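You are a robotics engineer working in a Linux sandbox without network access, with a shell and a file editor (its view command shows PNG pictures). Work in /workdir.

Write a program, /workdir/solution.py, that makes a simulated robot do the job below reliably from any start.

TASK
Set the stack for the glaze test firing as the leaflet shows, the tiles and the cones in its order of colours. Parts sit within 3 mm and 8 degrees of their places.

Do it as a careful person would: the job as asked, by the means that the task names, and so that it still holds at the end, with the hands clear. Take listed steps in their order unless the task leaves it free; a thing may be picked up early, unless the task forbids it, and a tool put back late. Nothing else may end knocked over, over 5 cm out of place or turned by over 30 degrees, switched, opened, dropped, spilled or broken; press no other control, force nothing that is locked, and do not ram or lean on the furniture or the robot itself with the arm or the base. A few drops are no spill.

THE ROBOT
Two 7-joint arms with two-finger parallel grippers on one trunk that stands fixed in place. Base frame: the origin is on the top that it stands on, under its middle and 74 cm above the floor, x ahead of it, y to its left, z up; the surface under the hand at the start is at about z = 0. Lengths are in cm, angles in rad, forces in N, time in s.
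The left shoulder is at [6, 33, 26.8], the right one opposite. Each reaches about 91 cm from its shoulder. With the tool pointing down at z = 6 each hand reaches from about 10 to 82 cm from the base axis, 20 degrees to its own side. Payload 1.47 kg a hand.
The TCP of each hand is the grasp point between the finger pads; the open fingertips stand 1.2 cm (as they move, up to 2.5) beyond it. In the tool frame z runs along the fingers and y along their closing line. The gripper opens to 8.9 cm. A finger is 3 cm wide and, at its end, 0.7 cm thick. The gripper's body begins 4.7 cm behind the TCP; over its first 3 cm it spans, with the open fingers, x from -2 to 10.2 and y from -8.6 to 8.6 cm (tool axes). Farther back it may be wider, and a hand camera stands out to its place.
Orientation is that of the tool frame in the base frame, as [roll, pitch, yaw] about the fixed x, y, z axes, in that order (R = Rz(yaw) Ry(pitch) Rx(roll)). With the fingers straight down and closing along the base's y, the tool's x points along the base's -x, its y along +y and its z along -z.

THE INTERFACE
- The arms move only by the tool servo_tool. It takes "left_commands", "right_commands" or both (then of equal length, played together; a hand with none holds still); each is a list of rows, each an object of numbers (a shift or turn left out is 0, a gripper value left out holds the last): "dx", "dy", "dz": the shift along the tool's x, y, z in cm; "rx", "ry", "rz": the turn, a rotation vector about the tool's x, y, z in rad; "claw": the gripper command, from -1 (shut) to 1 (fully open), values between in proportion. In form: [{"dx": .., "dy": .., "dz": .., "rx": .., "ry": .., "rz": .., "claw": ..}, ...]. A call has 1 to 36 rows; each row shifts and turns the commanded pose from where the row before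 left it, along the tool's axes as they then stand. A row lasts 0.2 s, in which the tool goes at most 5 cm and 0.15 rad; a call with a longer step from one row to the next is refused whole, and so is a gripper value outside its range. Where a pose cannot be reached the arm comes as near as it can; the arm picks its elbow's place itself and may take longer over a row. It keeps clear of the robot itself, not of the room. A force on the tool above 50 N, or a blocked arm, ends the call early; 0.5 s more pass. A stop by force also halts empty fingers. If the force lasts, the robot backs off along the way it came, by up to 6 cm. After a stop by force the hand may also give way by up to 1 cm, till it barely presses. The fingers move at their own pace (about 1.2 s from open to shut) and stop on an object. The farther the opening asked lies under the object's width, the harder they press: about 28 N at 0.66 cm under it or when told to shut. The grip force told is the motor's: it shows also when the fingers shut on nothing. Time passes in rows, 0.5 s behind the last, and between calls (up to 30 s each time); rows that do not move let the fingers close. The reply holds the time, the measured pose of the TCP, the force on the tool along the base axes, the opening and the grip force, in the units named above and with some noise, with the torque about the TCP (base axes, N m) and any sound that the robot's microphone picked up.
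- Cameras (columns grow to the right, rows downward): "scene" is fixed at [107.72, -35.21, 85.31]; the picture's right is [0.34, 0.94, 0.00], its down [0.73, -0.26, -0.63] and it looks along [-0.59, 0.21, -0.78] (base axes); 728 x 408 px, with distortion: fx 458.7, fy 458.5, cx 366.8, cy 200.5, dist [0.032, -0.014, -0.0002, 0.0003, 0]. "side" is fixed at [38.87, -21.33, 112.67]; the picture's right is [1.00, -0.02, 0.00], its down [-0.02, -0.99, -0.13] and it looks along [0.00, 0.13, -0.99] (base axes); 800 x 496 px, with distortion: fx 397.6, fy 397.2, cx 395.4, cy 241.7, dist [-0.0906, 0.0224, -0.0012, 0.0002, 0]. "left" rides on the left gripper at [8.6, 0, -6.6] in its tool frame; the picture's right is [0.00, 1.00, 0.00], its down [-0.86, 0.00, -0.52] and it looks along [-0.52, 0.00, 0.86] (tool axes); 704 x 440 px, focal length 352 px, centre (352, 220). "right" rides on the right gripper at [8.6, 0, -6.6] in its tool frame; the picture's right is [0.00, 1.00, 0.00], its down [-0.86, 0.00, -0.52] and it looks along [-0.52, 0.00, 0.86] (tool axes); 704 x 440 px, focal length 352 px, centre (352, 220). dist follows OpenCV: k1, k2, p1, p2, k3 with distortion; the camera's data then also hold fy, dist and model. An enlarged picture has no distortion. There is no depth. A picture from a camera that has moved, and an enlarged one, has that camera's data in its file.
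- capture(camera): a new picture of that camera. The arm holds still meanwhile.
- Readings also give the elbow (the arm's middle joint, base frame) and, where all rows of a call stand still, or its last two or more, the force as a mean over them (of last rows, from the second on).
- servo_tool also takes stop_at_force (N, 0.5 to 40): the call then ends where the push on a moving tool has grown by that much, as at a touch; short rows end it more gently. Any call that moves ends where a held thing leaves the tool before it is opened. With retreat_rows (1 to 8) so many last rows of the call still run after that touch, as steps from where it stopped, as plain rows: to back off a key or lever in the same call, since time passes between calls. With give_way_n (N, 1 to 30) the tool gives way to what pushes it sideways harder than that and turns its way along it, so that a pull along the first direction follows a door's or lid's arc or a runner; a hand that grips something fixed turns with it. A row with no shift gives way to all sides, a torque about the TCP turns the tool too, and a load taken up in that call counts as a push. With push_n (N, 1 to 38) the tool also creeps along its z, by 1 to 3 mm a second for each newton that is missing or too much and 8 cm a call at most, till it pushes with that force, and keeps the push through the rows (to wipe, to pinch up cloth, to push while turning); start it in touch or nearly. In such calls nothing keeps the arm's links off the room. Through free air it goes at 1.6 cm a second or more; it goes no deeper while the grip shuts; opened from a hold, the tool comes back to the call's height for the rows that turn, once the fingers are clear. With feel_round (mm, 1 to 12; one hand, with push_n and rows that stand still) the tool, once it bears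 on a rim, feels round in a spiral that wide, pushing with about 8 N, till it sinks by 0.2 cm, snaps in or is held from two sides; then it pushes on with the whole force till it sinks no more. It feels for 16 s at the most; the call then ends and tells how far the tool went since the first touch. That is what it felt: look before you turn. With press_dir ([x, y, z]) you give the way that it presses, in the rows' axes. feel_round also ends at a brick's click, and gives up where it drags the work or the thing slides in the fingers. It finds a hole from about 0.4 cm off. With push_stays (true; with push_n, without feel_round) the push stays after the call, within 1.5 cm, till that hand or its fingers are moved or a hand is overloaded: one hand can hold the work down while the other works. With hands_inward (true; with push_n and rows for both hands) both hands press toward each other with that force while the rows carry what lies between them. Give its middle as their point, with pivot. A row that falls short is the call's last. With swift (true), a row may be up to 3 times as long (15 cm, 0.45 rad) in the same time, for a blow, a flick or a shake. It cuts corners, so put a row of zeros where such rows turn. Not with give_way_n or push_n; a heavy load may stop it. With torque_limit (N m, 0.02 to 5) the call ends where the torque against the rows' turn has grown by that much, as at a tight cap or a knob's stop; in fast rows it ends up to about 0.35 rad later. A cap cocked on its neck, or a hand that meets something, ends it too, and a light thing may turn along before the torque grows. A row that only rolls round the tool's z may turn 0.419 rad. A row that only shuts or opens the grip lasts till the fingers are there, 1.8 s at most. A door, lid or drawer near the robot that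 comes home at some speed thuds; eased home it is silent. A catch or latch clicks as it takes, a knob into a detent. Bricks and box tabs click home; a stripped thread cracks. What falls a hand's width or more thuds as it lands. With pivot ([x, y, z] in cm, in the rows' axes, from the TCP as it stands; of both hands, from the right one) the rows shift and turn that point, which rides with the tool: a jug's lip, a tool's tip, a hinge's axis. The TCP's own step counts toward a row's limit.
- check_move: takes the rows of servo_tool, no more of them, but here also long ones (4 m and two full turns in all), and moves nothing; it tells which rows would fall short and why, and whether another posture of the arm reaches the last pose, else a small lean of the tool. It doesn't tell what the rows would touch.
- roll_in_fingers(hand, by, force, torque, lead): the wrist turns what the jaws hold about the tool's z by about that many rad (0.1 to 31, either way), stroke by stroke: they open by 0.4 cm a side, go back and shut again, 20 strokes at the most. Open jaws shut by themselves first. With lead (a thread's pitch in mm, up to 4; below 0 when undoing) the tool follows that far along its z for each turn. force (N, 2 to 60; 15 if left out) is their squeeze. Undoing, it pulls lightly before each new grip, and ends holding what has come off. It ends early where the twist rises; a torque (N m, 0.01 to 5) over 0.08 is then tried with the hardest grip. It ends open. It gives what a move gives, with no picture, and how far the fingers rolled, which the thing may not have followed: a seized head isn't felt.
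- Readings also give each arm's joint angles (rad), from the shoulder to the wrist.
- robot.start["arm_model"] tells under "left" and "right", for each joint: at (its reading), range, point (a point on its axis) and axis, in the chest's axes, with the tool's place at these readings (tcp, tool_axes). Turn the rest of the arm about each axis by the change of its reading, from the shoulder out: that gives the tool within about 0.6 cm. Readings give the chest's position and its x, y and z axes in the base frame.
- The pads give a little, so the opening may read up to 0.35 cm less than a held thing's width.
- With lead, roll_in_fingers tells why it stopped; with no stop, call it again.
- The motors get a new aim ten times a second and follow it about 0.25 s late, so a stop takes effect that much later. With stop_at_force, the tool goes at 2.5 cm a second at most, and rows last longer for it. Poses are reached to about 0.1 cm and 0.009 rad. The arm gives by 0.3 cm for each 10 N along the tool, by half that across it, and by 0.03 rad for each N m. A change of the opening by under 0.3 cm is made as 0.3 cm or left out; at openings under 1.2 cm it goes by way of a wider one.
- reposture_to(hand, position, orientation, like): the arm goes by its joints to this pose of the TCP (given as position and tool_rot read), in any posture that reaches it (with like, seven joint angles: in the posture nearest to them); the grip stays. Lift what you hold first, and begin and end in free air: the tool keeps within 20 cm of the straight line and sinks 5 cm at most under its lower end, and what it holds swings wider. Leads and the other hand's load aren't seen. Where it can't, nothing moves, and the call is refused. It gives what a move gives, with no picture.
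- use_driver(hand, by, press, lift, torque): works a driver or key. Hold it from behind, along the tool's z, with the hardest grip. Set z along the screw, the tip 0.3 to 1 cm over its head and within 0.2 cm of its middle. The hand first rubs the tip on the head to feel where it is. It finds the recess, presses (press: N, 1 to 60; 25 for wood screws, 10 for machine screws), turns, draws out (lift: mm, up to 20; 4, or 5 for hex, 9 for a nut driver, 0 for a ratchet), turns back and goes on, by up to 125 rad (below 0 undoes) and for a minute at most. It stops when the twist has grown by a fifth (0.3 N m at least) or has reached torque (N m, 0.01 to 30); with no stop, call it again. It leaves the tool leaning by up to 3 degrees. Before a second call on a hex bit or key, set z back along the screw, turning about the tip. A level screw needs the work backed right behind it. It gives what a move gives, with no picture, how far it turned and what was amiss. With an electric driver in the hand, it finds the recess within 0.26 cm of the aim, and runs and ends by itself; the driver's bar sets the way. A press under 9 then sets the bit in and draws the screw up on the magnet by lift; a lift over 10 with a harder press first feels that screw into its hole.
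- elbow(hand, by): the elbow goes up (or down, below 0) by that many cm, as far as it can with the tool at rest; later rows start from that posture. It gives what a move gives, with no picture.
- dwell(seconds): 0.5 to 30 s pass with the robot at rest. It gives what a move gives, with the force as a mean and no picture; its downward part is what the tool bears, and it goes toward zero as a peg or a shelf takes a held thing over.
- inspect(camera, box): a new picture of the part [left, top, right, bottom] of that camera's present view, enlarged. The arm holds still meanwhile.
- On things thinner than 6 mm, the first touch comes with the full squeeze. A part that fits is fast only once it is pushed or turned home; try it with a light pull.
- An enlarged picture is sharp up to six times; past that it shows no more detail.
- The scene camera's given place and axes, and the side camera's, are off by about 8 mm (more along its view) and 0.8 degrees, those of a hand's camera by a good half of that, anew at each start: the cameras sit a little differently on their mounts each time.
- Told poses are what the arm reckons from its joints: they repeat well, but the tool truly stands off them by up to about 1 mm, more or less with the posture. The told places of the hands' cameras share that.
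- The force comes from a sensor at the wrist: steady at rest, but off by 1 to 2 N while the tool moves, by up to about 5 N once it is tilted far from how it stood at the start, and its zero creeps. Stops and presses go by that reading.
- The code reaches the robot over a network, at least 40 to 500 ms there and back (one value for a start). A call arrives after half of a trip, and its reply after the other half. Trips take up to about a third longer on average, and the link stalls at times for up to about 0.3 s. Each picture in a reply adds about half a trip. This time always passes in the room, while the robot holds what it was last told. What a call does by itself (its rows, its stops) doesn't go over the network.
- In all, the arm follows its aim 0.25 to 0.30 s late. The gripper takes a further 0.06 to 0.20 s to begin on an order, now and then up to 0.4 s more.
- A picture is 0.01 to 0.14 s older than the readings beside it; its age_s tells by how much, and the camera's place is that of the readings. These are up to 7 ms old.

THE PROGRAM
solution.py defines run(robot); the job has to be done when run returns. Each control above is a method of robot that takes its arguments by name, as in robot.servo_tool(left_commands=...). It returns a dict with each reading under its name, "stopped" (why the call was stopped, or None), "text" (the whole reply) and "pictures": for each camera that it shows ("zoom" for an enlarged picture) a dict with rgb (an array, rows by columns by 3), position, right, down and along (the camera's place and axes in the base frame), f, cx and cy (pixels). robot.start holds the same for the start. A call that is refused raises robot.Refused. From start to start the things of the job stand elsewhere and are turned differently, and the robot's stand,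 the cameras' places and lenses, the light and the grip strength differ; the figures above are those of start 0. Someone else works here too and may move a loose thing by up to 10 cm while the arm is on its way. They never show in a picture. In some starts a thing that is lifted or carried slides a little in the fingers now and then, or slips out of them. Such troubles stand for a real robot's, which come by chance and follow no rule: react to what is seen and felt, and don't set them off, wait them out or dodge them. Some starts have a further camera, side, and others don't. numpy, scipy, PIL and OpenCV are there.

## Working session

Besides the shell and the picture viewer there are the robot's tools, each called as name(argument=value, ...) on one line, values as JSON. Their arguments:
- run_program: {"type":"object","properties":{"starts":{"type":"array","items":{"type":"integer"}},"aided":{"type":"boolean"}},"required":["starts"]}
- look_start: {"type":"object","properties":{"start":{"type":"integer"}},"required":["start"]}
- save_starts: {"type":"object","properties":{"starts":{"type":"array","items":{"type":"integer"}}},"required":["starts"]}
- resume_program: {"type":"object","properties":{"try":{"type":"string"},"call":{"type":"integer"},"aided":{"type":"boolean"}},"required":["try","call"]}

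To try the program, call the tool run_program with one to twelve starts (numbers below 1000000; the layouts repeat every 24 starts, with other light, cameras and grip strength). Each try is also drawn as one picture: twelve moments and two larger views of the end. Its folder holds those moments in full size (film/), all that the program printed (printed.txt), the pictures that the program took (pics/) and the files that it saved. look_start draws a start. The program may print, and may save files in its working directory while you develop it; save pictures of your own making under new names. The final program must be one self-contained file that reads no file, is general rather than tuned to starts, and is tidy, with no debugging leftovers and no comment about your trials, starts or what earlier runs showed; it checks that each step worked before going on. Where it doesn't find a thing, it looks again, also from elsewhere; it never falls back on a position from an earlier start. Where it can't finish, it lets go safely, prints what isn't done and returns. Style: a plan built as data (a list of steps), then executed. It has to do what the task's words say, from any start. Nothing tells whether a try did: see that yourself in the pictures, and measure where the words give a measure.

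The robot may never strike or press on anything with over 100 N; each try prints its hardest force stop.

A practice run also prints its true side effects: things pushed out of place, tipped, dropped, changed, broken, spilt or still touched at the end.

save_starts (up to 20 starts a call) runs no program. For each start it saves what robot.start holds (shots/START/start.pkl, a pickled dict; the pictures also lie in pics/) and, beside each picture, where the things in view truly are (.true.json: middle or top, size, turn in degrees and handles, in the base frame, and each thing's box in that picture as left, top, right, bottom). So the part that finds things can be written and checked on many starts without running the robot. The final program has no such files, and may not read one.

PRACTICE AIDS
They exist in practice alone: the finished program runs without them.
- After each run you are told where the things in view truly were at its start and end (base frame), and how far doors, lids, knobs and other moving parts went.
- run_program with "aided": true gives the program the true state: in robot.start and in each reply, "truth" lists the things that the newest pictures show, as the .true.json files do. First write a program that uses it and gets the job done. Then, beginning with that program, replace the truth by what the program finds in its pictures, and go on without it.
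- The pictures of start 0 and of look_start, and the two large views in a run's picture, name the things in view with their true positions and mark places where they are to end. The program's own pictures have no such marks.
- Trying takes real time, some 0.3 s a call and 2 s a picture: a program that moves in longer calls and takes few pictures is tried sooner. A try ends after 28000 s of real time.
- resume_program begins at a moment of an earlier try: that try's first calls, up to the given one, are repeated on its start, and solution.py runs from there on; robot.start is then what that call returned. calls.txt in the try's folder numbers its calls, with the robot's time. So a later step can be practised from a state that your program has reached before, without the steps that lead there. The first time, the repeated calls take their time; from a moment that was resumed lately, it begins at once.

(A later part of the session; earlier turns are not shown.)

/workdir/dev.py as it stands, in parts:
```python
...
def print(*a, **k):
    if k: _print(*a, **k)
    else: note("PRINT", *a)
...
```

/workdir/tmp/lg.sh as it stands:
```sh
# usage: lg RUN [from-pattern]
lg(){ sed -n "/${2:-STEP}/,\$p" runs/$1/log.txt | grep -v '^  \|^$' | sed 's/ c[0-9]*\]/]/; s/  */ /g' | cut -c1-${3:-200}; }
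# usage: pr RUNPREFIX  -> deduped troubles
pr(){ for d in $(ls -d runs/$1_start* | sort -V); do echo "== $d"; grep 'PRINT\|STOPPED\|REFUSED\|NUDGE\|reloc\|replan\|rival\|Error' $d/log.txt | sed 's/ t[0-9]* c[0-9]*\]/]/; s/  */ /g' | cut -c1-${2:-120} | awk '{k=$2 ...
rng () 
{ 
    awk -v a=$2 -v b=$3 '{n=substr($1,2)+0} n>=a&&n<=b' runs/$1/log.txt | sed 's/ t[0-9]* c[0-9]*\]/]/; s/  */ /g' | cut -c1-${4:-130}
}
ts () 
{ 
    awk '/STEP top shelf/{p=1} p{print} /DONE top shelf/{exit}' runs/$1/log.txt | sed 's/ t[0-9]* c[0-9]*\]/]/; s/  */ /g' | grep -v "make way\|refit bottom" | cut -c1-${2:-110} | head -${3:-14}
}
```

```bash
cd /workdir && cat src/70_bench.py
```

```text
# ------------------------------------------------------------------- what is on the table

LEAFLET_HEIGHT, PART_HEIGHT = 27.0, 7.0
LOOSE_KINDS = [TOP_SHELF, SETTER, PLAQUE, CUP, *TILES.values(), PROP, EXTENSION, *CONES.values()]
MOUNT_SPREAD = (0.45, 0.45, 0.45, 0.008, 0.008, 0.008)
ARM_SPREAD = (0.07, 0.07, 0.07, 0.002, 0.002, 0.002)


class Bench:
    """What is known of the table and its things, and the arms' moves among them."""

    def __init__(self, rig):
        self.rig, self.table, self.things = rig, None, []
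        self.floor = LEAFLET_HEIGHT         # the hands stay above all that is not found yet
        self.shunned = []                   # hands and tool poses with which there was trouble
        self.random = np.random.default_rng(0)
        self.first_views = {name: rig.view(name, rig.robot.start["pictures"][name])
                            for name in rig.cameras}
        self.views = list(self.first_views.values())

    def of_kind(self, kind):
        return [thing for thing in self.things if thing.kind is kind]

    def others(self, *things):
        return [thing for thing in self.things if thing not in things]

    def riders(self, thing):
        """All that has been set on a thing, and on that in turn."""
        direct = [other for other in self.things if other.place and other.place.base is thing]
        return direct + [rider for other in direct for rider in self.riders(other)]

    def shift(self, thing, change):
        """Notes a change in the pose of a thing and of all that stands on it."""
        for moved in (thing, *self.riders(thing)):
            moved.pose = change @ moved.pose

    def space(self, hand, width, load, things, alone=False):
        """An arm's space among these things; if it is alone, the other arm will make way."""
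        other = self.rig.arms[other_hand(hand)]
        solids = [*MAST, BEHIND, *other.column, *solids_of(things)]
        solids += wall_solids(self.table.edge) if self.table else []
        spheres = other.spheres(self.rig.posture(other_hand(hand))[None])[0][0], other.radii + 1.5
        if alone:
            spheres = other.shoulder[None], np.array([16.0])
        return Space(self.rig.arms[hand], solids, spheres, width, load, self.floor)

    def space_now(self, hand):
        things = self.things + self.rig.carried([other_hand(hand)])
        return self.space(hand, self.rig.width(hand), self.rig.loads[hand], things)

    def travel(self, hand, route):
        """Takes an arm to the last posture of a route, by other clear moves where these are not."""
        direct = True
        for attempt in range(5):
            space, path = self.space_now(hand), np.array([self.rig.posture(hand), *route])
            if attempt or not space.passable(path[:-1], path[1:]).all():
                route = space.route(path[0], path[-1], self.random, direct)
            if route is None:
                raise Trouble(f"no clear way for the {hand} arm")
            for n, posture in enumerate(route):
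                if n and not space.passable(self.rig.posture(hand)[None], posture[None])[0]:
                    break
                try:
                    stopped = (self.rig.swing if attempt < 3 else self.rig.slew)(hand, posture)
                except Trouble:
                    direct = False
                    break
                if stopped:
                    raise Trouble(f"the {hand} arm was stopped: {stopped}")
            else:
                return
        raise Trouble(f"the {hand} arm does not get there")

    def make_way(self, hand, points):
        """Moves an arm well clear of the points, unless it is so already."""
        arm, draw, count = self.rig.arms[hand], self.random.uniform, 500
        now, space, points = self.rig.posture(hand), self.space_now(hand), cKDTree(points)

        def apart(q):
            return points.query(arm.spheres(q)[0][:, arm.links > 2])[0].min(1)

        if apart(now[None]) > 20:
            return
        places = arm.shoulder + np.c_[draw(-30, 70, count), draw(-40, 40, count), draw(-5, 40, count)]
        tools = frame(pointing(draw(-np.pi, np.pi, count), draw(0, 0.8, count)), places)
        q = arm.postures(tools[space.hand_room(tools) > TRAVEL_ROOM + 0.5], 10)[1]
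        q = q[easy(arm, q)]
        q = q[(space.arm_room(q) > 3) & (apart(q) > apart(now[None]) + 2)]
        merit = apart(q).clip(max=26) - 1.5 * travel_time(q, now)
        for posture in q[np.argsort(-merit)][:18:3]:
            route = space.route(now, posture, self.random)
            if route:
                note("  make way", hand, apart(now[None]).round(), apart(posture[None]).round())  #D
                self.travel(hand, route)
                return

    def clear_for(self, hand, path):
        """Has the other arm make way for an arm that will pass through these postures."""
        arm = self.rig.arms[hand]
        centres, tools = arm.spheres(np.vstack([np.linspace(a, b, 8) for a, b in itertools.pairwise(path)]))
        points = [centres[:, arm.links > 2].reshape(-1, 3)]
        if self.rig.loads[hand]:
            load = self.rig.loads[hand]
            points.append(apply(tools @ load.pose, load.kind.corners[:8]).reshape(-1, 3))
        self.make_way(other_hand(hand), np.vstack(points))

    def go(self, leg):
        """Takes a hand along a leg, to the outer end of its station."""
        self.clear_for(leg.hand, [self.rig.posture(leg.hand), *leg.route, leg.station.posture,
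                                  leg.station.empty_posture])
        self.travel(leg.hand, leg.route)

    def viewpoints(self, hand, points, needs, distances, yaw):
        """Postures for a look at the points, with how much of their needs each would meet."""
        arm, space, draw = self.rig.arms[hand], self.space_now(hand), self.random.uniform
        count = 70
        yaws = draw(-np.pi, np.pi, count) if yaw is None else yaw + draw(-0.4, 0.4, count)
        eyes = frame(pointing(yaws, draw(-0.6, 0.3, count), draw(-0.3, 0.3, count))) @ HAND_CAMERA
        aims = points[self.random.choice(len(points), count, p=needs / needs.sum())]
        middle = np.average(points, 0, needs)
        aims = middle + (aims - middle) * draw(0, 1, (count, 1)) * (np.ptp(points) > 0)
        eyes[:, :3, 3] = aims - draw(*distances, (count, 1)) * (eyes[:, :3, :3] @ (0, -0.15, 1))
        tools = eyes @ inverse(HAND_CAMERA)
        tools = tools[space.hand_room(tools) > TRAVEL_ROOM + 0.5]
        index, q = arm.postures(tools, 16)
        index, q = index[easy(arm, q)], q[easy(arm, q)]
        good = space.arm_room(q) > 3 if len(q) else []
        index, q = index[good], q[good]
        times = travel_time(q, self.rig.posture(hand))
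        things = Screens(solids_of(self.things))
        for n in np.unique(index):
            best = np.where(index == n, times, np.inf).argmin()
            view = copy.copy(self.first_views[hand])
            view.told, view.screens = tools[n] @ HAND_CAMERA, self.rig.screens(hand, q[best])
            met = shown(view, points, things) @ needs
            yield met / (1 + 0.04 * times[best]), hand, q[best]

    def look_over(self, points, needs, distances, hands=HANDS, yaw=None):
        """Goes to where a hand camera shows the points best; returns its view, or None."""
        options = []
        for wider in (0, 6, 12):
            options += [option for hand in hands if not self.rig.loads[hand] and len(options) < 8 for option in
                        self.viewpoints(hand, points, needs, (distances[0] - wider / 3, distances[1] + wider), yaw)]
        for met, hand, posture in sorted(options, key=lambda option: -option[0])[:6]:
            route = met > 0 and self.space_now(hand).route(self.rig.posture(hand), posture, self.random)
            if route:
                try:
                    self.travel(hand, route)
                    return self.rig.view(hand)
                except Trouble as trouble:
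                    print(f"Choosing another viewpoint: {trouble}.")
        return None

    def look_at(self, things, distances, hands=HANDS, yaw=None):
        points = np.vstack([apply(thing.pose, thing.kind.corners) + (0, 0, 0.3) for thing in things])
        points = points[::len(points) // 200 + 1]
        return self.look_over(points, np.ones(len(points)), distances, hands, yaw)

    def measure_table(self):
        """Balances the cameras and measures the table from all views so far."""
        for camera in self.rig.cameras.values():
            camera.balance([view for view in self.views if view.camera is camera])
        views = [view for view in self.views if view.camera.table is not None]
        self.table = measure_table(views) or self.table
        return self.table

    def hand_views(self):
        return [view for view in self.views if view.camera is not self.rig.cameras["scene"]
                and view.camera.table is not None]

    def find_wall(self):
        """Finds the wall in the first pictures; if need be the wrists turn to look around."""
        for hand in HANDS:
            tool = self.rig.tool(hand)
            if tool[2, 3] < self.floor + 5:
                self.rig.glide(hand, [at(z=self.floor + 5 - tool[2, 3]) @ tool], 3)
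        turns = {hand: -1.5 * np.sign(self.rig.posture(hand)[6]) for hand in HANDS}
        for hand in HANDS * 3:
            if self.measure_table():
                return
            self.rig.swing(hand, self.rig.posture(hand) + np.eye(7)[6] * turns[hand])
            self.views.append(self.rig.view(hand))
        raise Trouble("the table's back edge is not seen")

    def cover(self, views, times, distances, most, area=None):
        """Adds views until an area, or all of the table within reach, is seen so many times."""
        left = np.inf
        for _ in range(most):
            points = (self.table.area(3) if area is None else area).reshape(-1, 3) + (0, 0, 2)
            reach = np.min([length(points - arm.shoulder) for arm in self.rig.arms.values()], 0)
            weights = (reach < 105) / (1 + (length(points - (40, 0, 0)) / 60) ** 6)
            things = Screens(solids_of(self.of_kind(LEAFLET)))
            count = sum((shown(view, points, things) for view in views), np.zeros(len(points)))
            needs = weights * (count < times) * 0.4 ** count / weights.sum()
            note("cover", len(views), round(needs.sum(), 3))  #D
            if needs.sum() < 0.04 or 0.2 > needs.sum() > left - 0.015:
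                break
            left = needs.sum()
            view = self.look_over(points, needs, distances)
            if view:
                views.append(view)
                self.views.append(view)
            if not self.things:
                self.measure_table()
        return views

    def add(self, kind):
        """Finds as many things of a kind as are still missing. Returns whether all are there."""
        missing = kind.count - len(self.of_kind(kind))
        stand, turns = kind.stands, None
        if kind is LEAFLET:
            stand, turns = at(yaw=yaw_of(self.table.edge) - np.pi / 2), [-0.14, 0, 0.14]
        if missing:
            area = self.table.area(0.5 if kind.radius < 10 else 1.5)
            found = find(kind, [stand], self.hand_views(), self.things, area, missing, turns)
            note("add", kind.name, [(*t.pose[:3, 3].round(2), round(np.degrees(yaw_of(t.pose)), 1), round(t.score, 2)) for t in found])  #D
            self.things += found
        return len(self.of_kind(kind)) == kind.count

    def add_all(self, kinds):
        """Finds the things, with further views from elsewhere for as long as some are missing."""
        for _ in range(4):
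            missing = [kind.name for kind in kinds if not self.add(kind)]
            if not missing:
                return
            self.cover([], 1, (30, 45), 6)
        raise Trouble(f"not found: {', '.join(missing)}")

    def sought(self, thing, views, reach):
        """The thing as the views show it within reach of where it was, standing or lying; or None."""
        area = self.table.area(0.5, thing.middle, reach)
        bases = [base for base in self.things if base.kind in (BOTTOM_SHELF, TOP_SHELF, RACK)
                 and length((base.middle - thing.middle)[:2]) < reach + base.kind.radius]
        matches = find(thing.kind, [at(*-thing.middle[:2]) @ thing.pose] * bool(thing.place)
                       + resting_poses(thing.kind), views, self.things, area, 3)
        for base in bases:
            stands = at(z=base.pose[2, 3] + base.kind.height) @ np.array(resting_poses(thing.kind))
            matches += [match for match in find(thing.kind, stands, views, self.things, area)
                        if base.solids[0].distance(np.array([(*match.middle[:2], base.middle[2])])) < 0]
        results = []
        for match in matches:
            leaning = Thing(thing.kind, match.pose)
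            free = freedom((1, 1, 1, 0.3, 0.3, 0.3), frame(position=thing.kind.middle))
            share = fit([leaning], views, self.things, {leaning: free}, (0.8, 0.6, 0.4, 0.3, 0.15, 0.15))[leaning].share
            results += [(share - 0.12, leaning), (settle(match, views, self.things).share, match)]
        note("  sought", [(*t.middle.round(1), t.pose[2, 2].round(1), round(s, 2)) for s, t in results])  #D
        share, found = max(results, key=lambda result: result[0], default=(0, None))
        return found if share > 0.45 else None

    def relocate(self, thing):
        """Looks for a thing that is not where it was, first round that place and then farther."""
        moved = [thing, *self.riders(thing)]
        self.things, self.floor, views = self.others(*moved), PART_HEIGHT, []
        try:
            for reach in (13, 13, 30, np.inf):
                self.cover(views, 3 + len(views) * (reach < 20), (26, 38), 4, self.table.area(2, thing.middle, reach))
                found = views and self.sought(thing, views, reach)
                if found:
                    break
            else:
                raise Trouble(f"the {thing.kind.name} is not found again")
        finally:
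            self.things, self.floor = self.things + moved, 0.0
        pose = aligned(thing.kind, found.pose, thing.pose)
        note("relocated", thing.kind.name, (pose - thing.pose)[:3, 3].round(1), pose[2, 2].round(1), off(found))  #D
        if not np.allclose(pose[2], thing.pose[2], atol=0.3):
            thing.place = None
        self.shift(thing, pose @ inverse(thing.pose))

    def calibrate(self):
        """Learns how each hand camera sits on its mount, from all round the marked shelf."""
        shelf, close = self.of_kind(BOTTOM_SHELF)[0], []
        for hand in HANDS:
            self.make_way(other_hand(hand), shelf.middle + grid(12, 1) + (0, 0, 35))
            for yaw in np.arange(4) * np.pi / 2:
                view = self.look_at([shelf], (22, 32), [hand], yaw)
                close += [view] if view else []
        self.views += close
        views = self.hand_views()
        freedoms = {self.rig.cameras[hand]: freedom(MOUNT_SPREAD) for hand in HANDS}
        freedoms[shelf] = on_table(shelf, 3, 0.3)
        fit([shelf], views, self.things, freedoms, (1.5, 1.2, 0.8, 0.5))
        freedoms.update({view: freedom(ARM_SPREAD) for view in views})
        support = fit([shelf], views, self.things, freedoms, (0.4, 0.3, 0.15, 0.15))[shelf]
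        note("calibrated", len(close), support, [(c.pose[:3, 3].round(2), rotation_vector(c.pose[:3, :3]).round(4)) for c in self.rig.cameras.values()], shelf.pose[:2, 3], np.degrees(yaw_of(shelf.pose)))  #D
        if support.share < 0.4:
            raise Trouble("the marked shelf is not seen clearly")

    def add_furniture(self):
        """Adds what the parts sit on, and the empty stand for the cones."""
        tiles = [self.of_kind(kind)[0].pose for kind in TILES.values()]
        rack = Thing(RACK, at(*np.median(tiles, 0)[:2, 3], yaw=yaw_of(tiles[0])))
        settle(rack, self.hand_views(), self.things)
        rest = Thing(SHELF_REST, self.of_kind(TOP_SHELF)[0].pose @ inverse(TOP_SHELF.stands))
        self.things += [rack, rest]
        self.add(CONE_STAND)

    def read_order(self, kinds, places):
        """The order of colours in which the leaflet draws some parts at these places."""
        leaflet = self.of_kind(LEAFLET)[0]
        sheet = leaflet.pose @ SHEET_AXES
        points = apply(sheet, np.array([(x, y, -0.4) for x, y in places]))
        views = self.hand_views()
        for _ in range(5):
            order = drawn_order(kinds, apply(sheet, np.c_[places, (0, 0, 0)]), sheet, views)
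            if order:
                return order
            view = self.look_over(points, np.ones(3), (22, 35), yaw=yaw_of(leaflet.pose) + np.pi / 2)
            views = [view] if view else []
        raise Trouble("the leaflet is not legible")

    def survey(self):
        """Finds the wall, the leaflet and all parts, and calibrates the hand cameras."""
        self.find_wall()
        self.cover(self.hand_views(), 2, (42, 60), 9)
        self.add_all([LEAFLET, BOTTOM_SHELF])
        self.floor = PART_HEIGHT
        self.calibrate()
        settle(self.of_kind(LEAFLET)[0], self.hand_views(), self.things)
        self.add_all(LOOSE_KINDS)
        self.add_furniture()
        self.floor = 0.0


def drawn_order(kinds, points, sheet, views):
    """The order of the kinds whose colours best match the points on a sheet, if it is plain."""
    hues = {colour: np.mean(COLOURS[colour][1], 0)[:2] for colour in kinds}
    mean = np.mean(list(hues.values()), 0)
    around = grid(0.08, 1) @ sheet[:3, :3].T
    scores = dict.fromkeys(itertools.permutations(kinds), 0.0)
    for view in views:
        rays = points - view.eye[:3, 3]
        sharpness = (rays @ sheet[:3, 2] / length(rays) ** 2).min() * view.focal[0]
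        if sharpness > 6 and view.sees((points[:, None] + 8 * around).reshape(-1, 3)).all():
            rgb = pick(view.rgb, view.project(points[:, None] + around)[0]).mean(1)
            seen = tones(rgb / view.camera.table * 100)[:, :2]
            seen -= seen.mean(0)
            for order in scores:
                wanted = np.array([hues[colour] - mean for colour in order])
                scores[order] = max(scores[order], np.sum(seen * wanted)
                                    / (np.linalg.norm(wanted) * (np.linalg.norm(seen) + 0.02)))
    note("order", {"".join(c[0] for c in o): round(s, 2) for o, s in scores.items()})  #D
    second, best = sorted(scores, key=scores.get)[-2:]
    plain = scores[best] > max(0.8, scores[second] + 0.1)
    return [kinds[colour] for colour in best] if plain else None


def shown(view, points, things):
    """Which points a view shows from near and steeply enough."""
    eye = view.eye[:3, 3]
    far = length(points - eye)
    return view.sees(points, things) & (far < 75) & (eye[2] - points[:, 2] > 0.55 * far)
```

```bash
cd /workdir && . tmp/lg.sh; rng 019_start8 0 40 190 | grep -v "^  \|cover" | cut -c1-190 | head -30; rng 019_start18 120 140 250 | head -20
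```

```text
[2] table 91.0 [ -38.3 -129.5] [43.2 5.3] [2128, 0, 0, -5424]
[4] table 90.0 [ -37. -129.] [45. 5.] [2070, 0, 0, 0]
[6] table 90.0 [ -37. -129.] [45. 6.] [2022, 0, 0, 0]
[8] table 90.0 [ -37. -129.] [45. 6.] [2022, 0, 0, 0]
[10] table 90.0 [ -37. -129.] [45. 7.] [2410, 0, 0, 0]
[12] table 90.0 [ -38. -130.] [45. 7.] [2409, 0, 0, 0]
[14] table 89.0 [ -36.2 -130.4] [46.9 7.2] [2375, 0, 0, 0]
[14] leaflet [(61.0, 24.0, 0.87), (61.0, 24.0, 0.86), (61.0, 24.0, 0.84)]
[14] add leaflet [(61.17, 24.39, 0.0, -1.3, 0.87)]
[14] bottom shelf [(57.0, -3.0, 0.69)]
[14] add bottom shelf [(57.27, -3.18, 0.0, 72.7, 0.69)]
[14] make way right [12.] [26.]
[23] make way left [4.] [22.]
[33] calibrated 8 Support(share=0.9536945985474848, count=7256) [(array([0., 0., 0.]), array([0., 0., 0.])), (array([-0.18, 0.39, -0.07]), array([ 0.009, -0.007, 0.002])), (array([-0.66, 0.1
[33] top shelf [(85.0, 5.0, 1.84)]
[33] add top shelf [(85.37, 5.18, 2.8, 3.8, 1.84)]
[33] setter [(30.0, -7.0, 1.37)]
[33] add setter [(29.85, -7.47, 0.0, 25.0, 1.37)]
[33] plaque [(74.0, -22.0, 1.54)]
[33] add plaque [(73.92, -22.34, 0.0, -104.6, 1.54)]
[33] cup [(18.0, 7.0, 1.54)]
[33] add cup [(18.35, 7.41, 0.0, 0.0, 1.54)]
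[33] red tile [(27.0, 15.0, 1.27)]
[33] add red tile [(26.96, 15.19, 0.6, -178.7, 1.27)]
[33] green tile [(39.0, 15.0, 1.59)]
[33] add green tile [(38.56, 15.49, 0.6, 0.7, 1.59)]
[33] blue tile [(33.0, 15.0, 1.5)]
[33] add blue tile [(32.76, 15.35, 0.6, 1.3, 1.5)]
[33] prop [(41.0, -19.0, 1.48), (26.0, 2.0, 1.42), (35.0, 21.0, 1.34)]
[33] add prop [(40.64, -19.39, 0.0, 0.0, 1.48), (25.59, 2.15, 0.0, 0.0, 1.42), (35.17, 21.45, 0.0, 0.0, 1.34)]
[121] refit bottom shelf 0.95 1252 [0. 0.01] ERR[0.01 0.02 0. ] 0.4
[121] round 3 [('bot', 0.97, 1251), ('set', 0.73, 377), ('blu', 0.79, 367), ('gre', 0.75, 343), ('red', 0.83, 331)] ERR[0.01 0.01 0. ] 0.4 ERR[-0.05 0.01 -0.02] 0.9
[121] CHECK [('set', 0.05), ('blu', 0.11), ('gre', 0.09), ('red', 0.05)]
[121] STEP prop right 6 direct
[124] track prop 0.81 0.82 140 [-0.09 0.03] ERR[-0.05 0.06 -0.08] 0.0
[126] track prop 0.81 0.71 134 [-0.02 0.02] ERR[-0.06 0.08 -0.08] 0.0
[128] gripped 3.0 20.8 [-0.03 -0.01 0.01] [0.6, 0.6, 0.7]
[129] memorise 0.62 103 [-0.01 -0. -0.02] [ 0.001 -0. 0.001] ERR[-0.12 0.08 -0.07] 0.0
[130] put right 2 1 
[131] STOPPED reposture_to stopped (right hand): the held thing left the tool; the commanded pose is now the measured one
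[131] PRINT prop 1: the right arm was stopped: stopped (right hand): the held thing left the tool; the commanded pose is now the measured one.
[133] PRINT The prop has slipped out of the fingers.
[134] cover 0 1.0
[136] cover 1 0.407
[138] cover 2 0.17
[140] cover 3 0.013
[140] prop []
[140] prop [(50.0, 12.0, 1.46)]
[140] prop [(50.0, 11.0, 0.9)]
[140] sought [(49.3, 8.7, 2.9, -0.0, 0.59), (49.3, 8.7, 3.0, 0.0, 0.7)]
```

View /workdir/runs/019_start8/film.png

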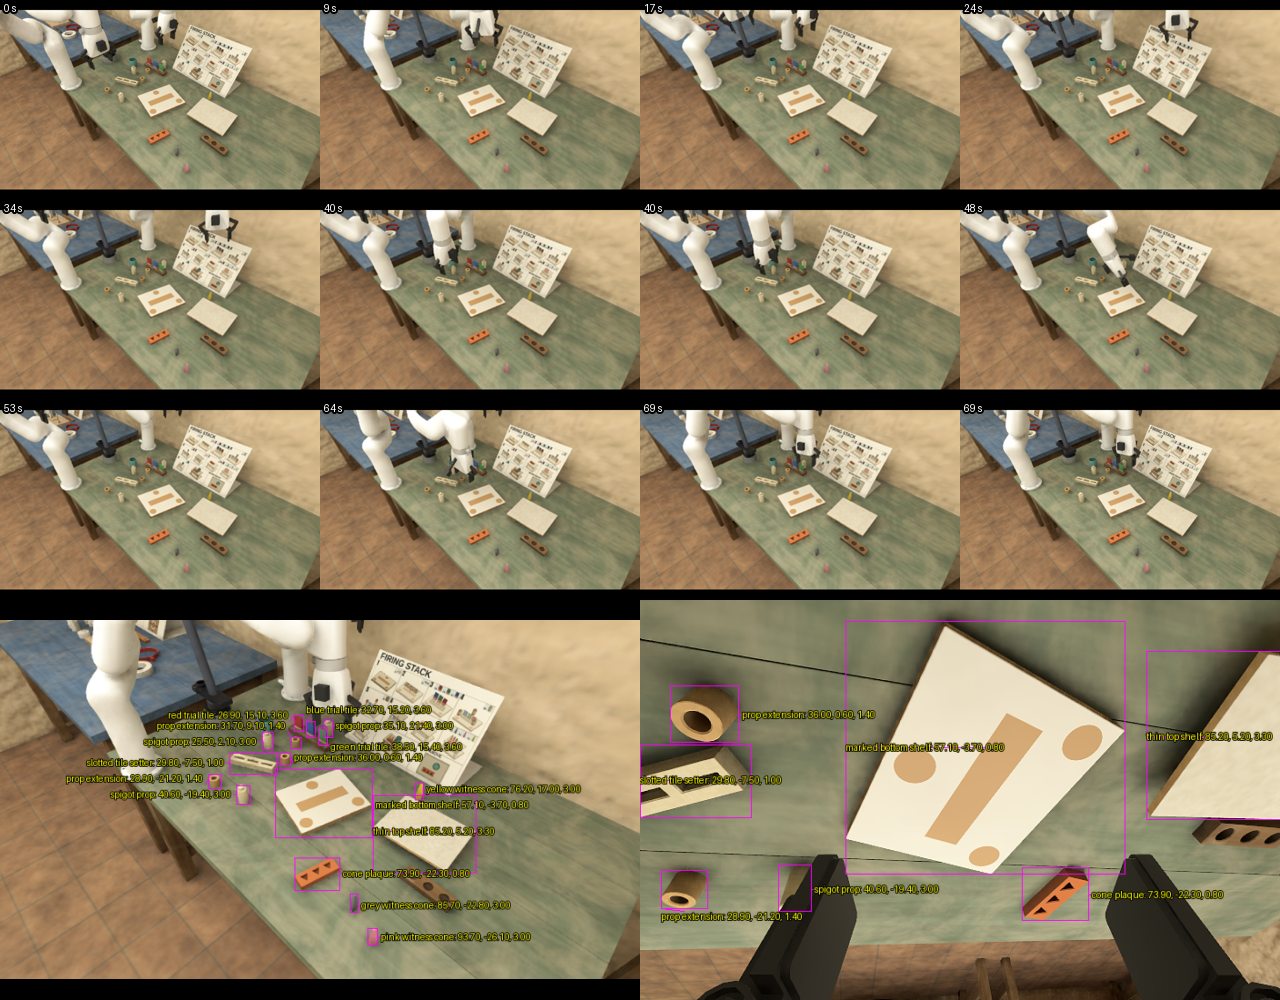

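```bash
cd /workdir && grep -n "order" runs/019_start8/log.txt | cut -c1-200; for d in runs/01[689]_start*; do echo -n "$(basename $d) "; grep "order" $d/log.txt | python -c "
import sys,re
o=[]
for l in sys.stdin:
    d=eval(l[l.index('{'):]); v=sorted(d.items(),key=lambda x:-x[1]); o.append(f'{v[0][0]} {v[0][1]} {v[1][1]}')
print(' | '.join(o))"; done; grep -n "DRAWN\|SHEET_AXES" -A1 src/30_parts.py
```

```text
48:[33 t69 c22] order {'rgb': 0.0, 'rbg': 0.0, 'grb': 0.0, 'gbr': 0.0, 'brg': 0.0, 'bgr': 0.0}
49:[33 t69 c23] order {'rgb': 0.0, 'rbg': 0.0, 'grb': 0.0, 'gbr': 0.0, 'brg': 0.0, 'bgr': 0.0}
50:[33 t69 c24] order {'rgb': 0.0, 'rbg': 0.0, 'grb': 0.0, 'gbr': 0.0, 'brg': 0.0, 'bgr': 0.0}
51:[33 t69 c24] order {'rgb': 0.0, 'rbg': 0.0, 'grb': 0.0, 'gbr': 0.0, 'brg': 0.0, 'bgr': 0.0}
52:[33 t69 c25] order {'rgb': 0.0, 'rbg': 0.0, 'grb': 0.0, 'gbr': 0.0, 'brg': 0.0, 'bgr': 0.0}
58:    plan = make_plan(bench.read_order(TILES, DRAWN_TILES), bench.read_order(CONES, DRAWN_CONES))
60:  File "solution.py", line 1722, in read_order
016_start0 bgr 0.95 0.54 | ypg 0.91 0.38
016_start1 bgr 0.95 0.54 | ypg 0.91 0.33
016_start10 bgr 0.95 0.54 | ypg 0.9 0.35
016_start11 bgr 0.95 0.55 | ypg 0.92 0.35
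016_start2 rgb 0.0 0.0 | bgr 0.95 0.55 | ypg 0.91 0.37
016_start3 bgr 0.95 0.54 | ypg 0.92 0.35
016_start4 rgb 0.0 0.0 | bgr 0.95 0.55 | ypg 0.92 0.37
016_start5 rgb 0.0 0.0 | bgr 0.95 0.53 | ypg 0.92 0.34
016_start6 bgr 0.95 0.54 | ypg 0.92 0.36
016_start7 rgb 0.0 0.0 | bgr 0.95 0.53 | ypg 0.92 0.37
016_start8 rgb 0.0 0.0 | rgb 0.0 0.0 | bgr 0.95 0.54 | ypg 0.91 0.38
016_start9 bgr 0.95 0.54 | ypg 0.91 0.35
018_start12 rgb 0.0 0.0 | bgr 0.95 0.54 | ypg 0.92 0.36
018_start13 bgr 0.95 0.54 | ypg 0.92 0.34
018_start14 rgb 0.0 0.0 | rgb 0.0 0.0 | bgr 0.95 0.54 | ypg 0.91 0.33
018_start15 bgr 0.95 0.53 | ypg 0.92 0.36
018_start16 bgr 0.95 0.54 | ypg 0.92 0.37
018_start17 bgr 0.95 0.54 | ypg 0.9 0.35
018_start18 rgb 0.0 0.0 | rgb 0.0 0.0 | rgb 0.0 0.0 | bgr 0.95 0.55 | ypg 0.92 0.33
018_start19 bgr 0.95 0.54 | ypg 0.92 0.37
018_start20 rgb 0.0 0.0 | bgr 0.95 0.54 | ypg 0.92 0.39
018_start21 bgr 0.95 0.54 | ypg 0.92 0.35
018_start22 rgb 0.0 0.0 | bgr 0.95 0.54 | ypg 0.91 0.36
018_start23 rgb 0.0 0.0 | bgr 0.95 0.54 | ypg 0.91 0.35
019_start10 bgr 0.95 0.55 | ypg 0.89 0.33
019_start11 bgr 0.95 0.54 | ypg 0.92 0.37
019_start12 rgb 0.0 0.0 | bgr 0.95 0.54 | ypg 0.92 0.37
019_start16 bgr 0.95 0.55 | ypg 0.92 0.37
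019_start18 rgb 0.0 0.0 | bgr 0.95 0.54 | ypg 0.92 0.36
019_start19 bgr 0.95 0.54 | ypg 0.92 0.37
019_start20 rgb 0.0 0.0 | bgr 0.95 0.54 | ypg 0.92 0.37
019_start22 rgb 0.0 0.0 | bgr 0.95 0.55 | ypg 0.91 0.35
019_start23 rgb 0.0 0.0 | bgr 0.95 0.55 | ypg 0.92 0.35
019_start3 rgb 0.0 0.0 | bgr 0.95 0.54 | ypg 0.92 0.35
019_start8 019_start9 bgr 0.95 0.54 | ypg 0.91 0.37
139:SHEET_AXES = frame(spin(0, -2.094), SHEET[1])
140:DRAWN_TILES = [(24.4, 6.0), (26.0, 6.35), (27.6, 6.65)]
141:DRAWN_CONES = [(16.4, 23.3), (17.4, 23.45), (18.45, 23.6)]
142-Traceback (most recent call last):
  File "<string>", line 5, in <module>
    d=eval(l[l.index('{'):]); v=sorted(d.items(),key=lambda x:-x[1]); o.append(f'{v[0][0]} {v[0][1]} {v[1][1]}')
             ~~~~~~~^^^^^
ValueError: substring not found
```

```bash
cd /workdir && cat tmp/lib.py && cat src/60_rig.py src/40_view.py
```

```text
import glob,pickle,time,sys,json
sys.path.insert(0,'/workdir/tmp')
from mo import mont
from tr import truth
exec(compile(''.join(open(f).read() for f in sorted(glob.glob('/workdir/src/*.py'))),'/workdir/tmp/all.py','exec'))
open('/workdir/tmp/all.py','w').write(''.join(open(f).read() for f in sorted(glob.glob('/workdir/src/*.py'))))
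np.set_printoptions(precision=3,suppress=True,linewidth=170,legacy="1.25")
def note(*a): print(*a)
NAMES={'marked bottom shelf':BOTTOM_SHELF,'spigot prop':PROP,'prop extension':EXTENSION,'slotted tile setter':SETTER,'thin top shelf':TOP_SHELF,'cone plaque':PLAQUE,'trial cup':CUP}
NAMES.update({f'{c} trial tile':k for c,k in TILES.items()});NAMES.update({f'{c} witness cone':k for c,k in CONES.items()})
def true_things(T):
    out=[]
    for t in T:
        k=NAMES[t['name']];c=t['centre']
        P=at(c[0],c[1],t['foot_top_z'][0],np.radians(t['yaw']))
        out.append(Thing(k,P))
    return out
def start(s): return pickle.load(open(f'/workdir/shots/{s}/start.pkl','rb'))
def screens_of(st):
    C=[];R=[];S=[]
    for h in HANDS:
        a=Arm(st,h);q=np.array(st[h+'_joint angles'])*a.sign;c,T=a.spheres(q[None]);C.append(c[0]);R.append(a.radii)
        S+=[s.moved(T[0]) for s in finger_solids(8.9)+HAND_SOLIDS[:2]]
    return Screens(S,np.vstack(C),np.concatenate(R))
PAL=dict(table=(60,110,60),white=(255,255,255),cream=(150,220,240),tan=(60,140,200),brown=(30,50,100),orange=(0,100,255),red=(0,0,200),green=(0,220,0),blue=(255,0,0),yellow=(0,240,240),pink=(200,100,255),grey=(128,128,128),teal=(160,160,0),black=(0,0,0))
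def classes(v):
    im=np.zeros(v.bins.shape+(3,))
    for c in COLOURS: im+=CHANCES[c][v.bins][...,None]*PAL[c]
    return im.astype(np.uint8)
def draw(v,things,k=2,im=None):
    im=cv2.resize(v.rgb[...,::-1] if im is None else im,None,fx=k,fy=k,interpolation=cv2.INTER_CUBIC)
    for t in things:
        sc=Screens([s for o in things if o is not t for s in o.solids])
        i,P,n,c,_=edges_in_view(v,t.kind,t.pose,sc)
        for u,cc in zip((v.project(P)[0]+.5)*k-.5,c): cv2.circle(im,(int(u[0]*16),int(u[1]*16)),14,(255,0,255) if cc else (255,255,0),-1,cv2.LINE_AA,4)
    return im
def record(run):
    out=[];n=0
    with open(f'/workdir/runs/{run}/rec.pkl','rb') as f:
        while True:
            try: name,k,r=pickle.load(f)
            except Exception: return out
            if name!='start' and not isinstance(r,str): n+=1
            out.append((n,name,k,r))

class FakeRobot:
    class Refused(Exception): pass
    def __init__(s,st): s.start=st
def load_run(run,upto=None):
    """rig and list of (call, name, View) of a run"""
    rec=record(run); st=dict(rec[0][3])
    files=sorted(glob.glob(f'/workdir/runs/{run}/pics/*.png'))
    for n in st['pictures']: st['pictures'][n]['rgb']=cv2.imread(f'/workdir/runs/{run}/pics/000_{n}.png')[...,::-1].copy()
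    files=[f for f in files if not f.split('/')[-1].startswith('000')]
    rig=Rig(FakeRobot(st)); out=[(0,n,rig.view(n,st['pictures'][n])) for n in rig.cameras]
    for n,name,k,r in rec[1:]:
        if isinstance(r,str): continue
        if upto is not None and n>upto: break
        rig.read(r)
        for cam,p in r.get('pictures',{}).items():
            f=files.pop(0); p['rgb']=cv2.imread(f)[...,::-1].copy()
            out.append((n,k['camera'],rig.view(k['camera'],p)))
    for name,c in rig.cameras.items(): c.balance([v for _,m,v in out if m==name])
    return rig,out
KINDS={k.name:k for k in [BOTTOM_SHELF,LEAFLET,RACK,CONE_STAND,SHELF_REST,*LOOSE_KINDS]}
def true_pose(t):
    k=NAMES[t['name']];c=t['centre'];P=at(c[0],c[1],t['foot_top_z'][0],np.radians(t['yaw']))
    return k,P
def load_bench(run,upto=None,survey=None):
    rig,vs=load_run(run,upto); b=Bench(rig); S=pickle.load(open(f'/workdir/runs/{survey or run}/survey.pkl','rb'))
    b.things=[Thing(KINDS[n],p) for n,p in S['things']]; b.table=Table(*S['table']); b.floor=0.
    for n,(p,t) in S['cams'].items(): rig.cameras[n].pose=p; rig.cameras[n].table=t
    b.views=[v for _,_,v in vs]; b.first_views={n:v for _,n,v in vs[:3]}
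    for v,p in zip(b.views,S['views']): v.pose=p
    return b
def layout(s):
    S=pickle.load(open(f'/workdir/tmp/lay/{s}.pkl','rb')); rig=Rig(FakeRobot(start(s))); b=Bench(rig); rig.read(S['readings'])
    b.things=[Thing(KINDS[n],p) for n,p in S['things']]; b.table=Table(*S['table']); b.floor=0.
    return b
_layout=layout
def layout(s):
    b=_layout(s)
    for t in b.things: t.pose[2,3]=t.kind.stands[2,3]
    return b
LAY=[s for s in range(24) if s!=22]
def plan(b):
    B=b.of_kind(BOTTOM_SHELF)[0].pose
    P=[(SETTER,at(*BAR,1.6))]+[(TILES[c],at(*BAR,1.6)@at(*s,.6)) for c,s in zip(('blue','green','red'),SLOTS)]+[(PROP,at(*d,1.6)) for d in DOTS]+[(EXTENSION,at(*d,6.6)) for d in DOTS]+[(TOP_SHELF,at(z=9.4)),(PLAQUE,at(-2,-3.6,10.3))]+[(CONES[c],at(-2,-3.6,10.3)@at(*s,.5)) for c,s in zip(('yellow','pink','grey'),SOCKETS)]+[(CUP,at(2,3,10.3))]
    return [(k,B@p) for k,p in P]
def stage(s,name,skip=0):
    b=layout(s);done=[]
    for k,goal in plan(b):
        th=[t for t in b.of_kind(k) if t not in done][0];done.append(th)
        if k.name==name:
            if not skip: return b,th,goal,done
            skip-=1
        th.pose=goal
def off(t): return ''
def state(run,call,dump):
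    """bench at a call, things from a dump; carried top shelf from truth"""
    b=load_bench(run,call); S=pickle.load(open(f'/workdir/runs/{run}/{dump}.pkl','rb')); b.things=[Thing(KINDS[n],p) for n,p in S['things']]
    R=[r for n,_,_,r in record(run) if n<=call and not isinstance(r,str)]
    b.rig.read(R[-1]); T=[r['truth'] for r in R if r.get('truth')]
    b.T=T[-1] if T else None
    return b
def hold(b,hand,kind=TOP_SHELF):
    th=b.of_kind(kind)[0]; b.things.remove(th); t=[t for t in b.T if NAMES.get(t['name']) is kind][0]
    th.pose=inverse(b.rig.tool(hand))@at(*t['centre'][:2],t['centre'][2]-kind.height/2,np.radians(t['yaw'])); b.rig.loads[hand]=th
# ----------------------------------------------------------------------- driving the arms

class Rig:
    """The arms and cameras, with their latest readings and what each hand holds."""

    def __init__(self, robot):
        self.robot, self.readings, self.tools = robot, {}, {}
        self.read(robot.start)
        self.mounts = {hand: [] for hand in HANDS}      # the camera in the tool's axes, per picture
        self.arms = {hand: Arm(robot.start, hand) for hand in HANDS}
        self.cameras = {name: Camera() for name in ("scene", *HANDS)}
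        self.aims = {hand: self.tool(hand) for hand in HANDS}
        self.loads = dict.fromkeys(HANDS)       # things with their poses in the tool's axes

    def call(self, control, **arguments):
        try:
            reply = getattr(self.robot, control)(**arguments)
        except self.robot.Refused as refusal:
            raise Trouble(f"the robot refused: {refusal}") from refusal
        self.read(reply)
        return reply

    def read(self, reply):
        self.readings.update(reply)
        for hand in HANDS if "left_position" in reply else ():
            turn = Rotation.from_euler("xyz", reply[f"{hand}_tool_rot"]).as_matrix()
            self.tools[hand] = frame(turn, reply[f"{hand}_position"])

    def tool(self, hand):
        return self.tools[hand]

    def posture(self, hand):
        return self.readings[f"{hand}_joint angles"] * self.arms[hand].sign

    def width(self, hand):
        return float(np.clip(self.readings[f"{hand}_width"], 0, FULL_OPENING))

    def carried(self, hands=HANDS):
        """What these hands hold, in the base frame."""
        return [Thing(self.loads[hand].kind, self.tool(hand) @ self.loads[hand].pose)
                for hand in hands if self.loads[hand]]

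    def screens(self, hand=None, posture=None, loaded=True):
        """The robot as it stands, or with one arm in another posture."""
        solids, centres, radii = MAST + solids_of(self.carried() if loaded else []), [], []
        for name, arm in self.arms.items():
            q = posture if name == hand else self.posture(name)
            tool = arm.tool(q) if name == hand else self.tool(name)
            gripper = finger_solids(round(self.width(name), 1)) + HAND_SOLIDS[:2]
            solids += arm.column + [solid.moved(tool) for solid in gripper]
            centres.append(arm.spheres(q[None])[0][0, arm.links < 7])
            radii.append(arm.radii[arm.links < 7])
        return Screens(solids, np.vstack(centres), np.concatenate(radii))

    def view(self, name, picture=None):
        """A camera's view. A hand's picture also tells just where the tool stood for it."""
        picture = picture or self.call("capture", camera=name)["pictures"][name]
        view = View(picture, self.cameras[name], self.screens(), self.screens(loaded=False))
        if name in HANDS:
            self.mounts[name].append(inverse(self.tools[name]) @ view.told)
            mount = np.median(self.mounts[name], 0)
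            mount = frame(Rotation.from_matrix(mount[:3, :3]).as_matrix(), mount[:3, 3])
            self.tools[name] = view.told @ inverse(mount)
        return view

    def jaws(self, hand, width):
        """Opens or shuts the jaws to a width; with 0 they grip."""
        self.call("servo_tool", **{f"{hand}_commands": [{"claw": 2 * width / FULL_OPENING - 1}]})

    def on_aim(self, hand):
        distance, angle = gap(self.aims[hand], self.tool(hand))
        return distance < 0.15 and angle < 0.014

    def glide(self, hand, poses, pace, guard=None):
        """Moves the tool through the poses, pace cm a row. Returns why it stopped, or None.

        The rows go on from the last aim, unless the tool stands well off it.
        """
        rows, here = [], self.aims[hand] if self.on_aim(hand) else self.tool(hand)
        for pose in poses:
            distance, angle = gap(here, pose)
            count = max(1, int(np.ceil(max(distance / pace, angle / min(0.12, 0.06 * pace)))))
            path = [between(here, pose, n / count) for n in range(count + 1)]
            for a, b in itertools.pairwise(path):
                step = inverse(a) @ b
                values = (*step[:3, 3], *rotation_vector(step[:3, :3]))
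                rows.append(dict(zip(("dx", "dy", "dz", "rx", "ry", "rz"), map(float, values))))
            here = pose
        options, self.aims[hand] = {"stop_at_force": guard} if guard else {}, here
        for n in range(0, len(rows), 36):
            stopped = self.call("servo_tool", **{f"{hand}_commands": rows[n:n + 36]}, **options)["stopped"]
            if stopped:
                return stopped
        return None

    def slew(self, hand, posture):
        """Leads the tool along the way of a swing, for when the robot refuses that."""
        return self.glide(hand, self.arms[hand].tool(np.linspace(self.posture(hand), posture, 12)[1:]), 2.5)

    def swing(self, hand, posture):
        """Moves the arm by its joints. Returns why it stopped, or None."""
        arm = self.arms[hand]
        tool = self.aims[hand] = arm.tool(posture)
        return self.call("reposture_to", hand=hand, position=tool[:3, 3].tolist(),
                         orientation=Rotation.from_matrix(tool[:3, :3]).as_euler("xyz").tolist(),
                         like=(posture * arm.sign).tolist())["stopped"]


# ------------------------------------------------------------------------------ pictures

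# Each material's spread in hue, and its tones from light to shade as redness, yellowness
# and log brightness, all taken against the table's.
COLOURS = {
    "table": (0.009, [(0.02, 0.008, 0.2), (-0.012, -0.006, -0.05), (0.003, 0.02, -0.8)]),
    "white": (0.008, [(0.02, -0.025, 0.7), (0.028, -0.012, 0.25)]),
    "cream": (0.009, [(0.033, 0.018, 0.6), (0.042, 0.038, 0.15), (0.06, 0.09, -0.3)]),
    "tan": (0.012, [(0.08, 0.08, 0.45), (0.09, 0.11, 0.05), (0.125, 0.18, -0.5)]),
    "brown": (0.016, [(0.11, 0.05, -0.1), (0.12, 0.09, -0.5), (0.17, 0.13, -1.1)]),
    "orange": (0.018, [(0.19, 0.155, 0.3), (0.22, 0.19, 0), (0.3, 0.27, -0.7)]),
    "red": (0.025, [(0.33, 0.15, -0.1), (0.36, 0.18, -0.5), (0.47, 0.25, -0.9)]),
    "green": (0.025, [(-0.16, 0.02, 0), (-0.2, 0.04, -0.6)]),
    "blue": (0.03, [(-0.07, -0.29, 0.1), (-0.1, -0.31, -0.5)]),
    "yellow": (0.025, [(0.06, 0.24, 0.2), (0.1, 0.32, -0.4)]),
    "pink": (0.02, [(0.16, -0.01, 0.3), (0.21, 0.06, -0.2), (0.29, 0.1, -0.6)]),
    "grey": (0.01, [(0.008, -0.055, -0.2), (0.015, -0.02, -0.7), (0.028, 0.01, -0.95)]),
    "teal": (0.02, [(-0.11, -0.12, 0), (-0.14, -0.12, -0.6)]),
    "black": (0.02, [(0.02, -0.03, -1.3), (0.03, 0.02, -2)]),
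}
TONE_LOW, TONE_STEP, TONE_BINS = np.array([(-0.28, -0.38, -2), (0.005, 0.005, 0.15), (160, 150, 21)])


def tones(rgb):
    """Redness, yellowness and log brightness of pixels."""
    red, green, blue = np.moveaxis(rgb + 4, -1, 0)
    total = red + green + blue
    return np.stack([(red - green) / total, (red + green - 2 * blue) / (2 * total),
                     np.log(total / 3)], -1)


def colour_chances():
    """For each material, the chance that a pixel in each bin of tones shows it."""
    grid = (np.indices(TONE_BINS.astype(int)).reshape(3, -1).T + 0.5) * TONE_STEP + TONE_LOW
    weights = {}
    for colour, (spread, line) in COLOURS.items():
        scale = np.array([spread, spread, 0.2])
        nearest = np.inf
        for a, b in itertools.pairwise(line / scale):
            offset = grid / scale - a
            share = (offset @ (b - a) / length(b - a) ** 2).clip(0, 1)
            nearest = np.minimum(nearest, length(offset - share[:, None] * (b - a)))
        weights[colour] = (1 + nearest ** 2 / 8) ** -6
    total = sum(weights.values()) + 3e-4
    return {colour: (weight / total).astype(np.float32) for colour, weight in weights.items()}


CHANCES = colour_chances()


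class Screens:
    """Solids and spheres that may stand in a line of sight, and backdrops that make an edge unclear."""

    def __init__(self, solids=(), centres=np.zeros((0, 3)), radii=np.zeros(0), backdrops=()):
        self.solids, self.centres, self.radii, self.backdrops = list(solids), centres, radii, backdrops
        self.low, self.high = np.reshape([(s.low, s.high) for s in solids], (-1, 2, 3)).swapaxes(0, 1)

    def hide(self, eye, points, grown=0.1):
        rays, centres = points - eye, self.centres - eye
        far = length(rays)[:, None]
        along = (rays @ centres.T / far).clip(0, far)
        hidden = (length(centres) ** 2 - along ** 2 < self.radii ** 2).any(1)
        near = ((self.low < np.maximum(points.max(0), eye) + 0.2)
                & (self.high > np.minimum(points.min(0), eye) - 0.2))
        for index in np.flatnonzero(near.all(1)):
            hidden |= self.solids[index].hides(eye, points, grown)
        for solid in self.backdrops:
            hidden |= solid.hides(eye, eye + 4 * rays, 1.2)
        return hidden


class Camera:
    """What stays the same in a camera's pictures: its seat on its mount and its colour cast."""

    def __init__(self):
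        self.pose, self.table = np.eye(4), None

    def balance(self, views):
        """Takes the table's colour from the space ahead of the robot."""
        ahead = box(np.arange(0, 70), np.arange(-40, 40), (0,))
        rgb = np.vstack([pick(view.rgb, view.project(ahead[view.sees(ahead)])[0]) for view in views])
        rgb = rgb[(rgb.min(1) > 25) & (rgb[:, 2] < 1.05 * rgb[:, 1])]
        if len(rgb) > 100:
            tone = tones(rgb) / (0.022, 0.022, 0.6)
            greenness = 0.3 * tone[:, 1] - tone[:, 0]
            near = np.abs(greenness - np.percentile(greenness, 88)) < 0.3
            for _ in range(4):
                near = length(tone - np.median(tone[near], axis=0)) < 1
            self.table = np.median(rgb[near], axis=0)


def pick(image, pixels):
    """The image's values at pixels (..., 2), interpolated."""
    flat = pixels.reshape(-1, 2).astype(np.float32)
    rows = np.resize(flat, (len(flat) // 1000 + 1, 1000, 2))
    values = cv2.remap(image, rows, None, cv2.INTER_LINEAR, borderMode=cv2.BORDER_REPLICATE)
    values = values.reshape((-1,) + image.shape[2:])[:len(flat)]
    return values.reshape(pixels.shape[:-1] + image.shape[2:]).astype(np.float32)


class View:
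    """A picture, and the robot as it stood then, with its loads and bare.

    Its pose is the error of the arm's reckoning.
    """

    def __init__(self, picture, camera, screens, bare):
        self.camera, self.screens, self.bare, self.pose = camera, screens, bare, np.eye(4)
        axes = np.c_[picture["right"], picture["down"], picture["along"]]
        self.told = frame(Rotation.from_matrix(axes).as_matrix(), picture["position"])
        self.focal = np.array([picture["f"], picture.get("fy", picture["f"])])
        self.centre = np.array([picture["cx"], picture["cy"]]) - 0.5
        self.rgb = picture["rgb"]
        if "dist" in picture:
            lens = np.r_[np.c_[np.diag(self.focal), self.centre], [(0, 0, 1)]]
            self.rgb = cv2.undistort(self.rgb, lens, np.array(picture["dist"]))

    @property
    def eye(self):
        return self.told @ self.camera.pose @ self.pose

    def bins(self):
        """The bin of each pixel's tone."""
        rgb = cv2.GaussianBlur(self.rgb.astype(np.float32), (0, 0), 0.8)
        tone = tones(rgb * np.float32(self.camera.table.mean() / self.camera.table))
        usual = np.log(self.camera.table.mean())
        table = (length(tone[..., :2]) < 0.012) & (np.abs(tone[..., 2] - usual) < 0.7)
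        tone[..., 2] -= np.median(tone[table, 2]) if table.mean() > 0.03 else usual
        index = ((tone - TONE_LOW) / TONE_STEP).clip(0, TONE_BINS - 1).astype(np.int32)
        return np.ravel_multi_index(np.moveaxis(index, -1, 0), TONE_BINS.astype(int)).astype(np.int32)

    def chance(self, colour, pixels):
        """The chance that the pixels show that material."""
        return pick(chance_map(self, colour), pixels)

    def project(self, points):
        """The pixels of points, and their depths."""
        local = apply(inverse(self.eye), points)
        return local[..., :2] / local[..., 2:].clip(0.1) * self.focal + self.centre, local[..., 2]

    def frames(self, points):
        pixels, depth = self.project(points)
        size = np.array(self.rgb.shape[1::-1])
        return (depth > 2) & (pixels > 4).all(-1) & (pixels < size - 5).all(-1)

    def sees(self, points, *screens):
        seen = self.frames(points)
        for screen in (self.screens, *screens):
            if seen.any():
                seen[seen] = ~screen.hide(self.eye[:3, 3], points[seen])
        return seen


@functools.lru_cache(maxsize=32)
def chance_map(view, colour):
    return CHANCES[colour][view.bins]
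```

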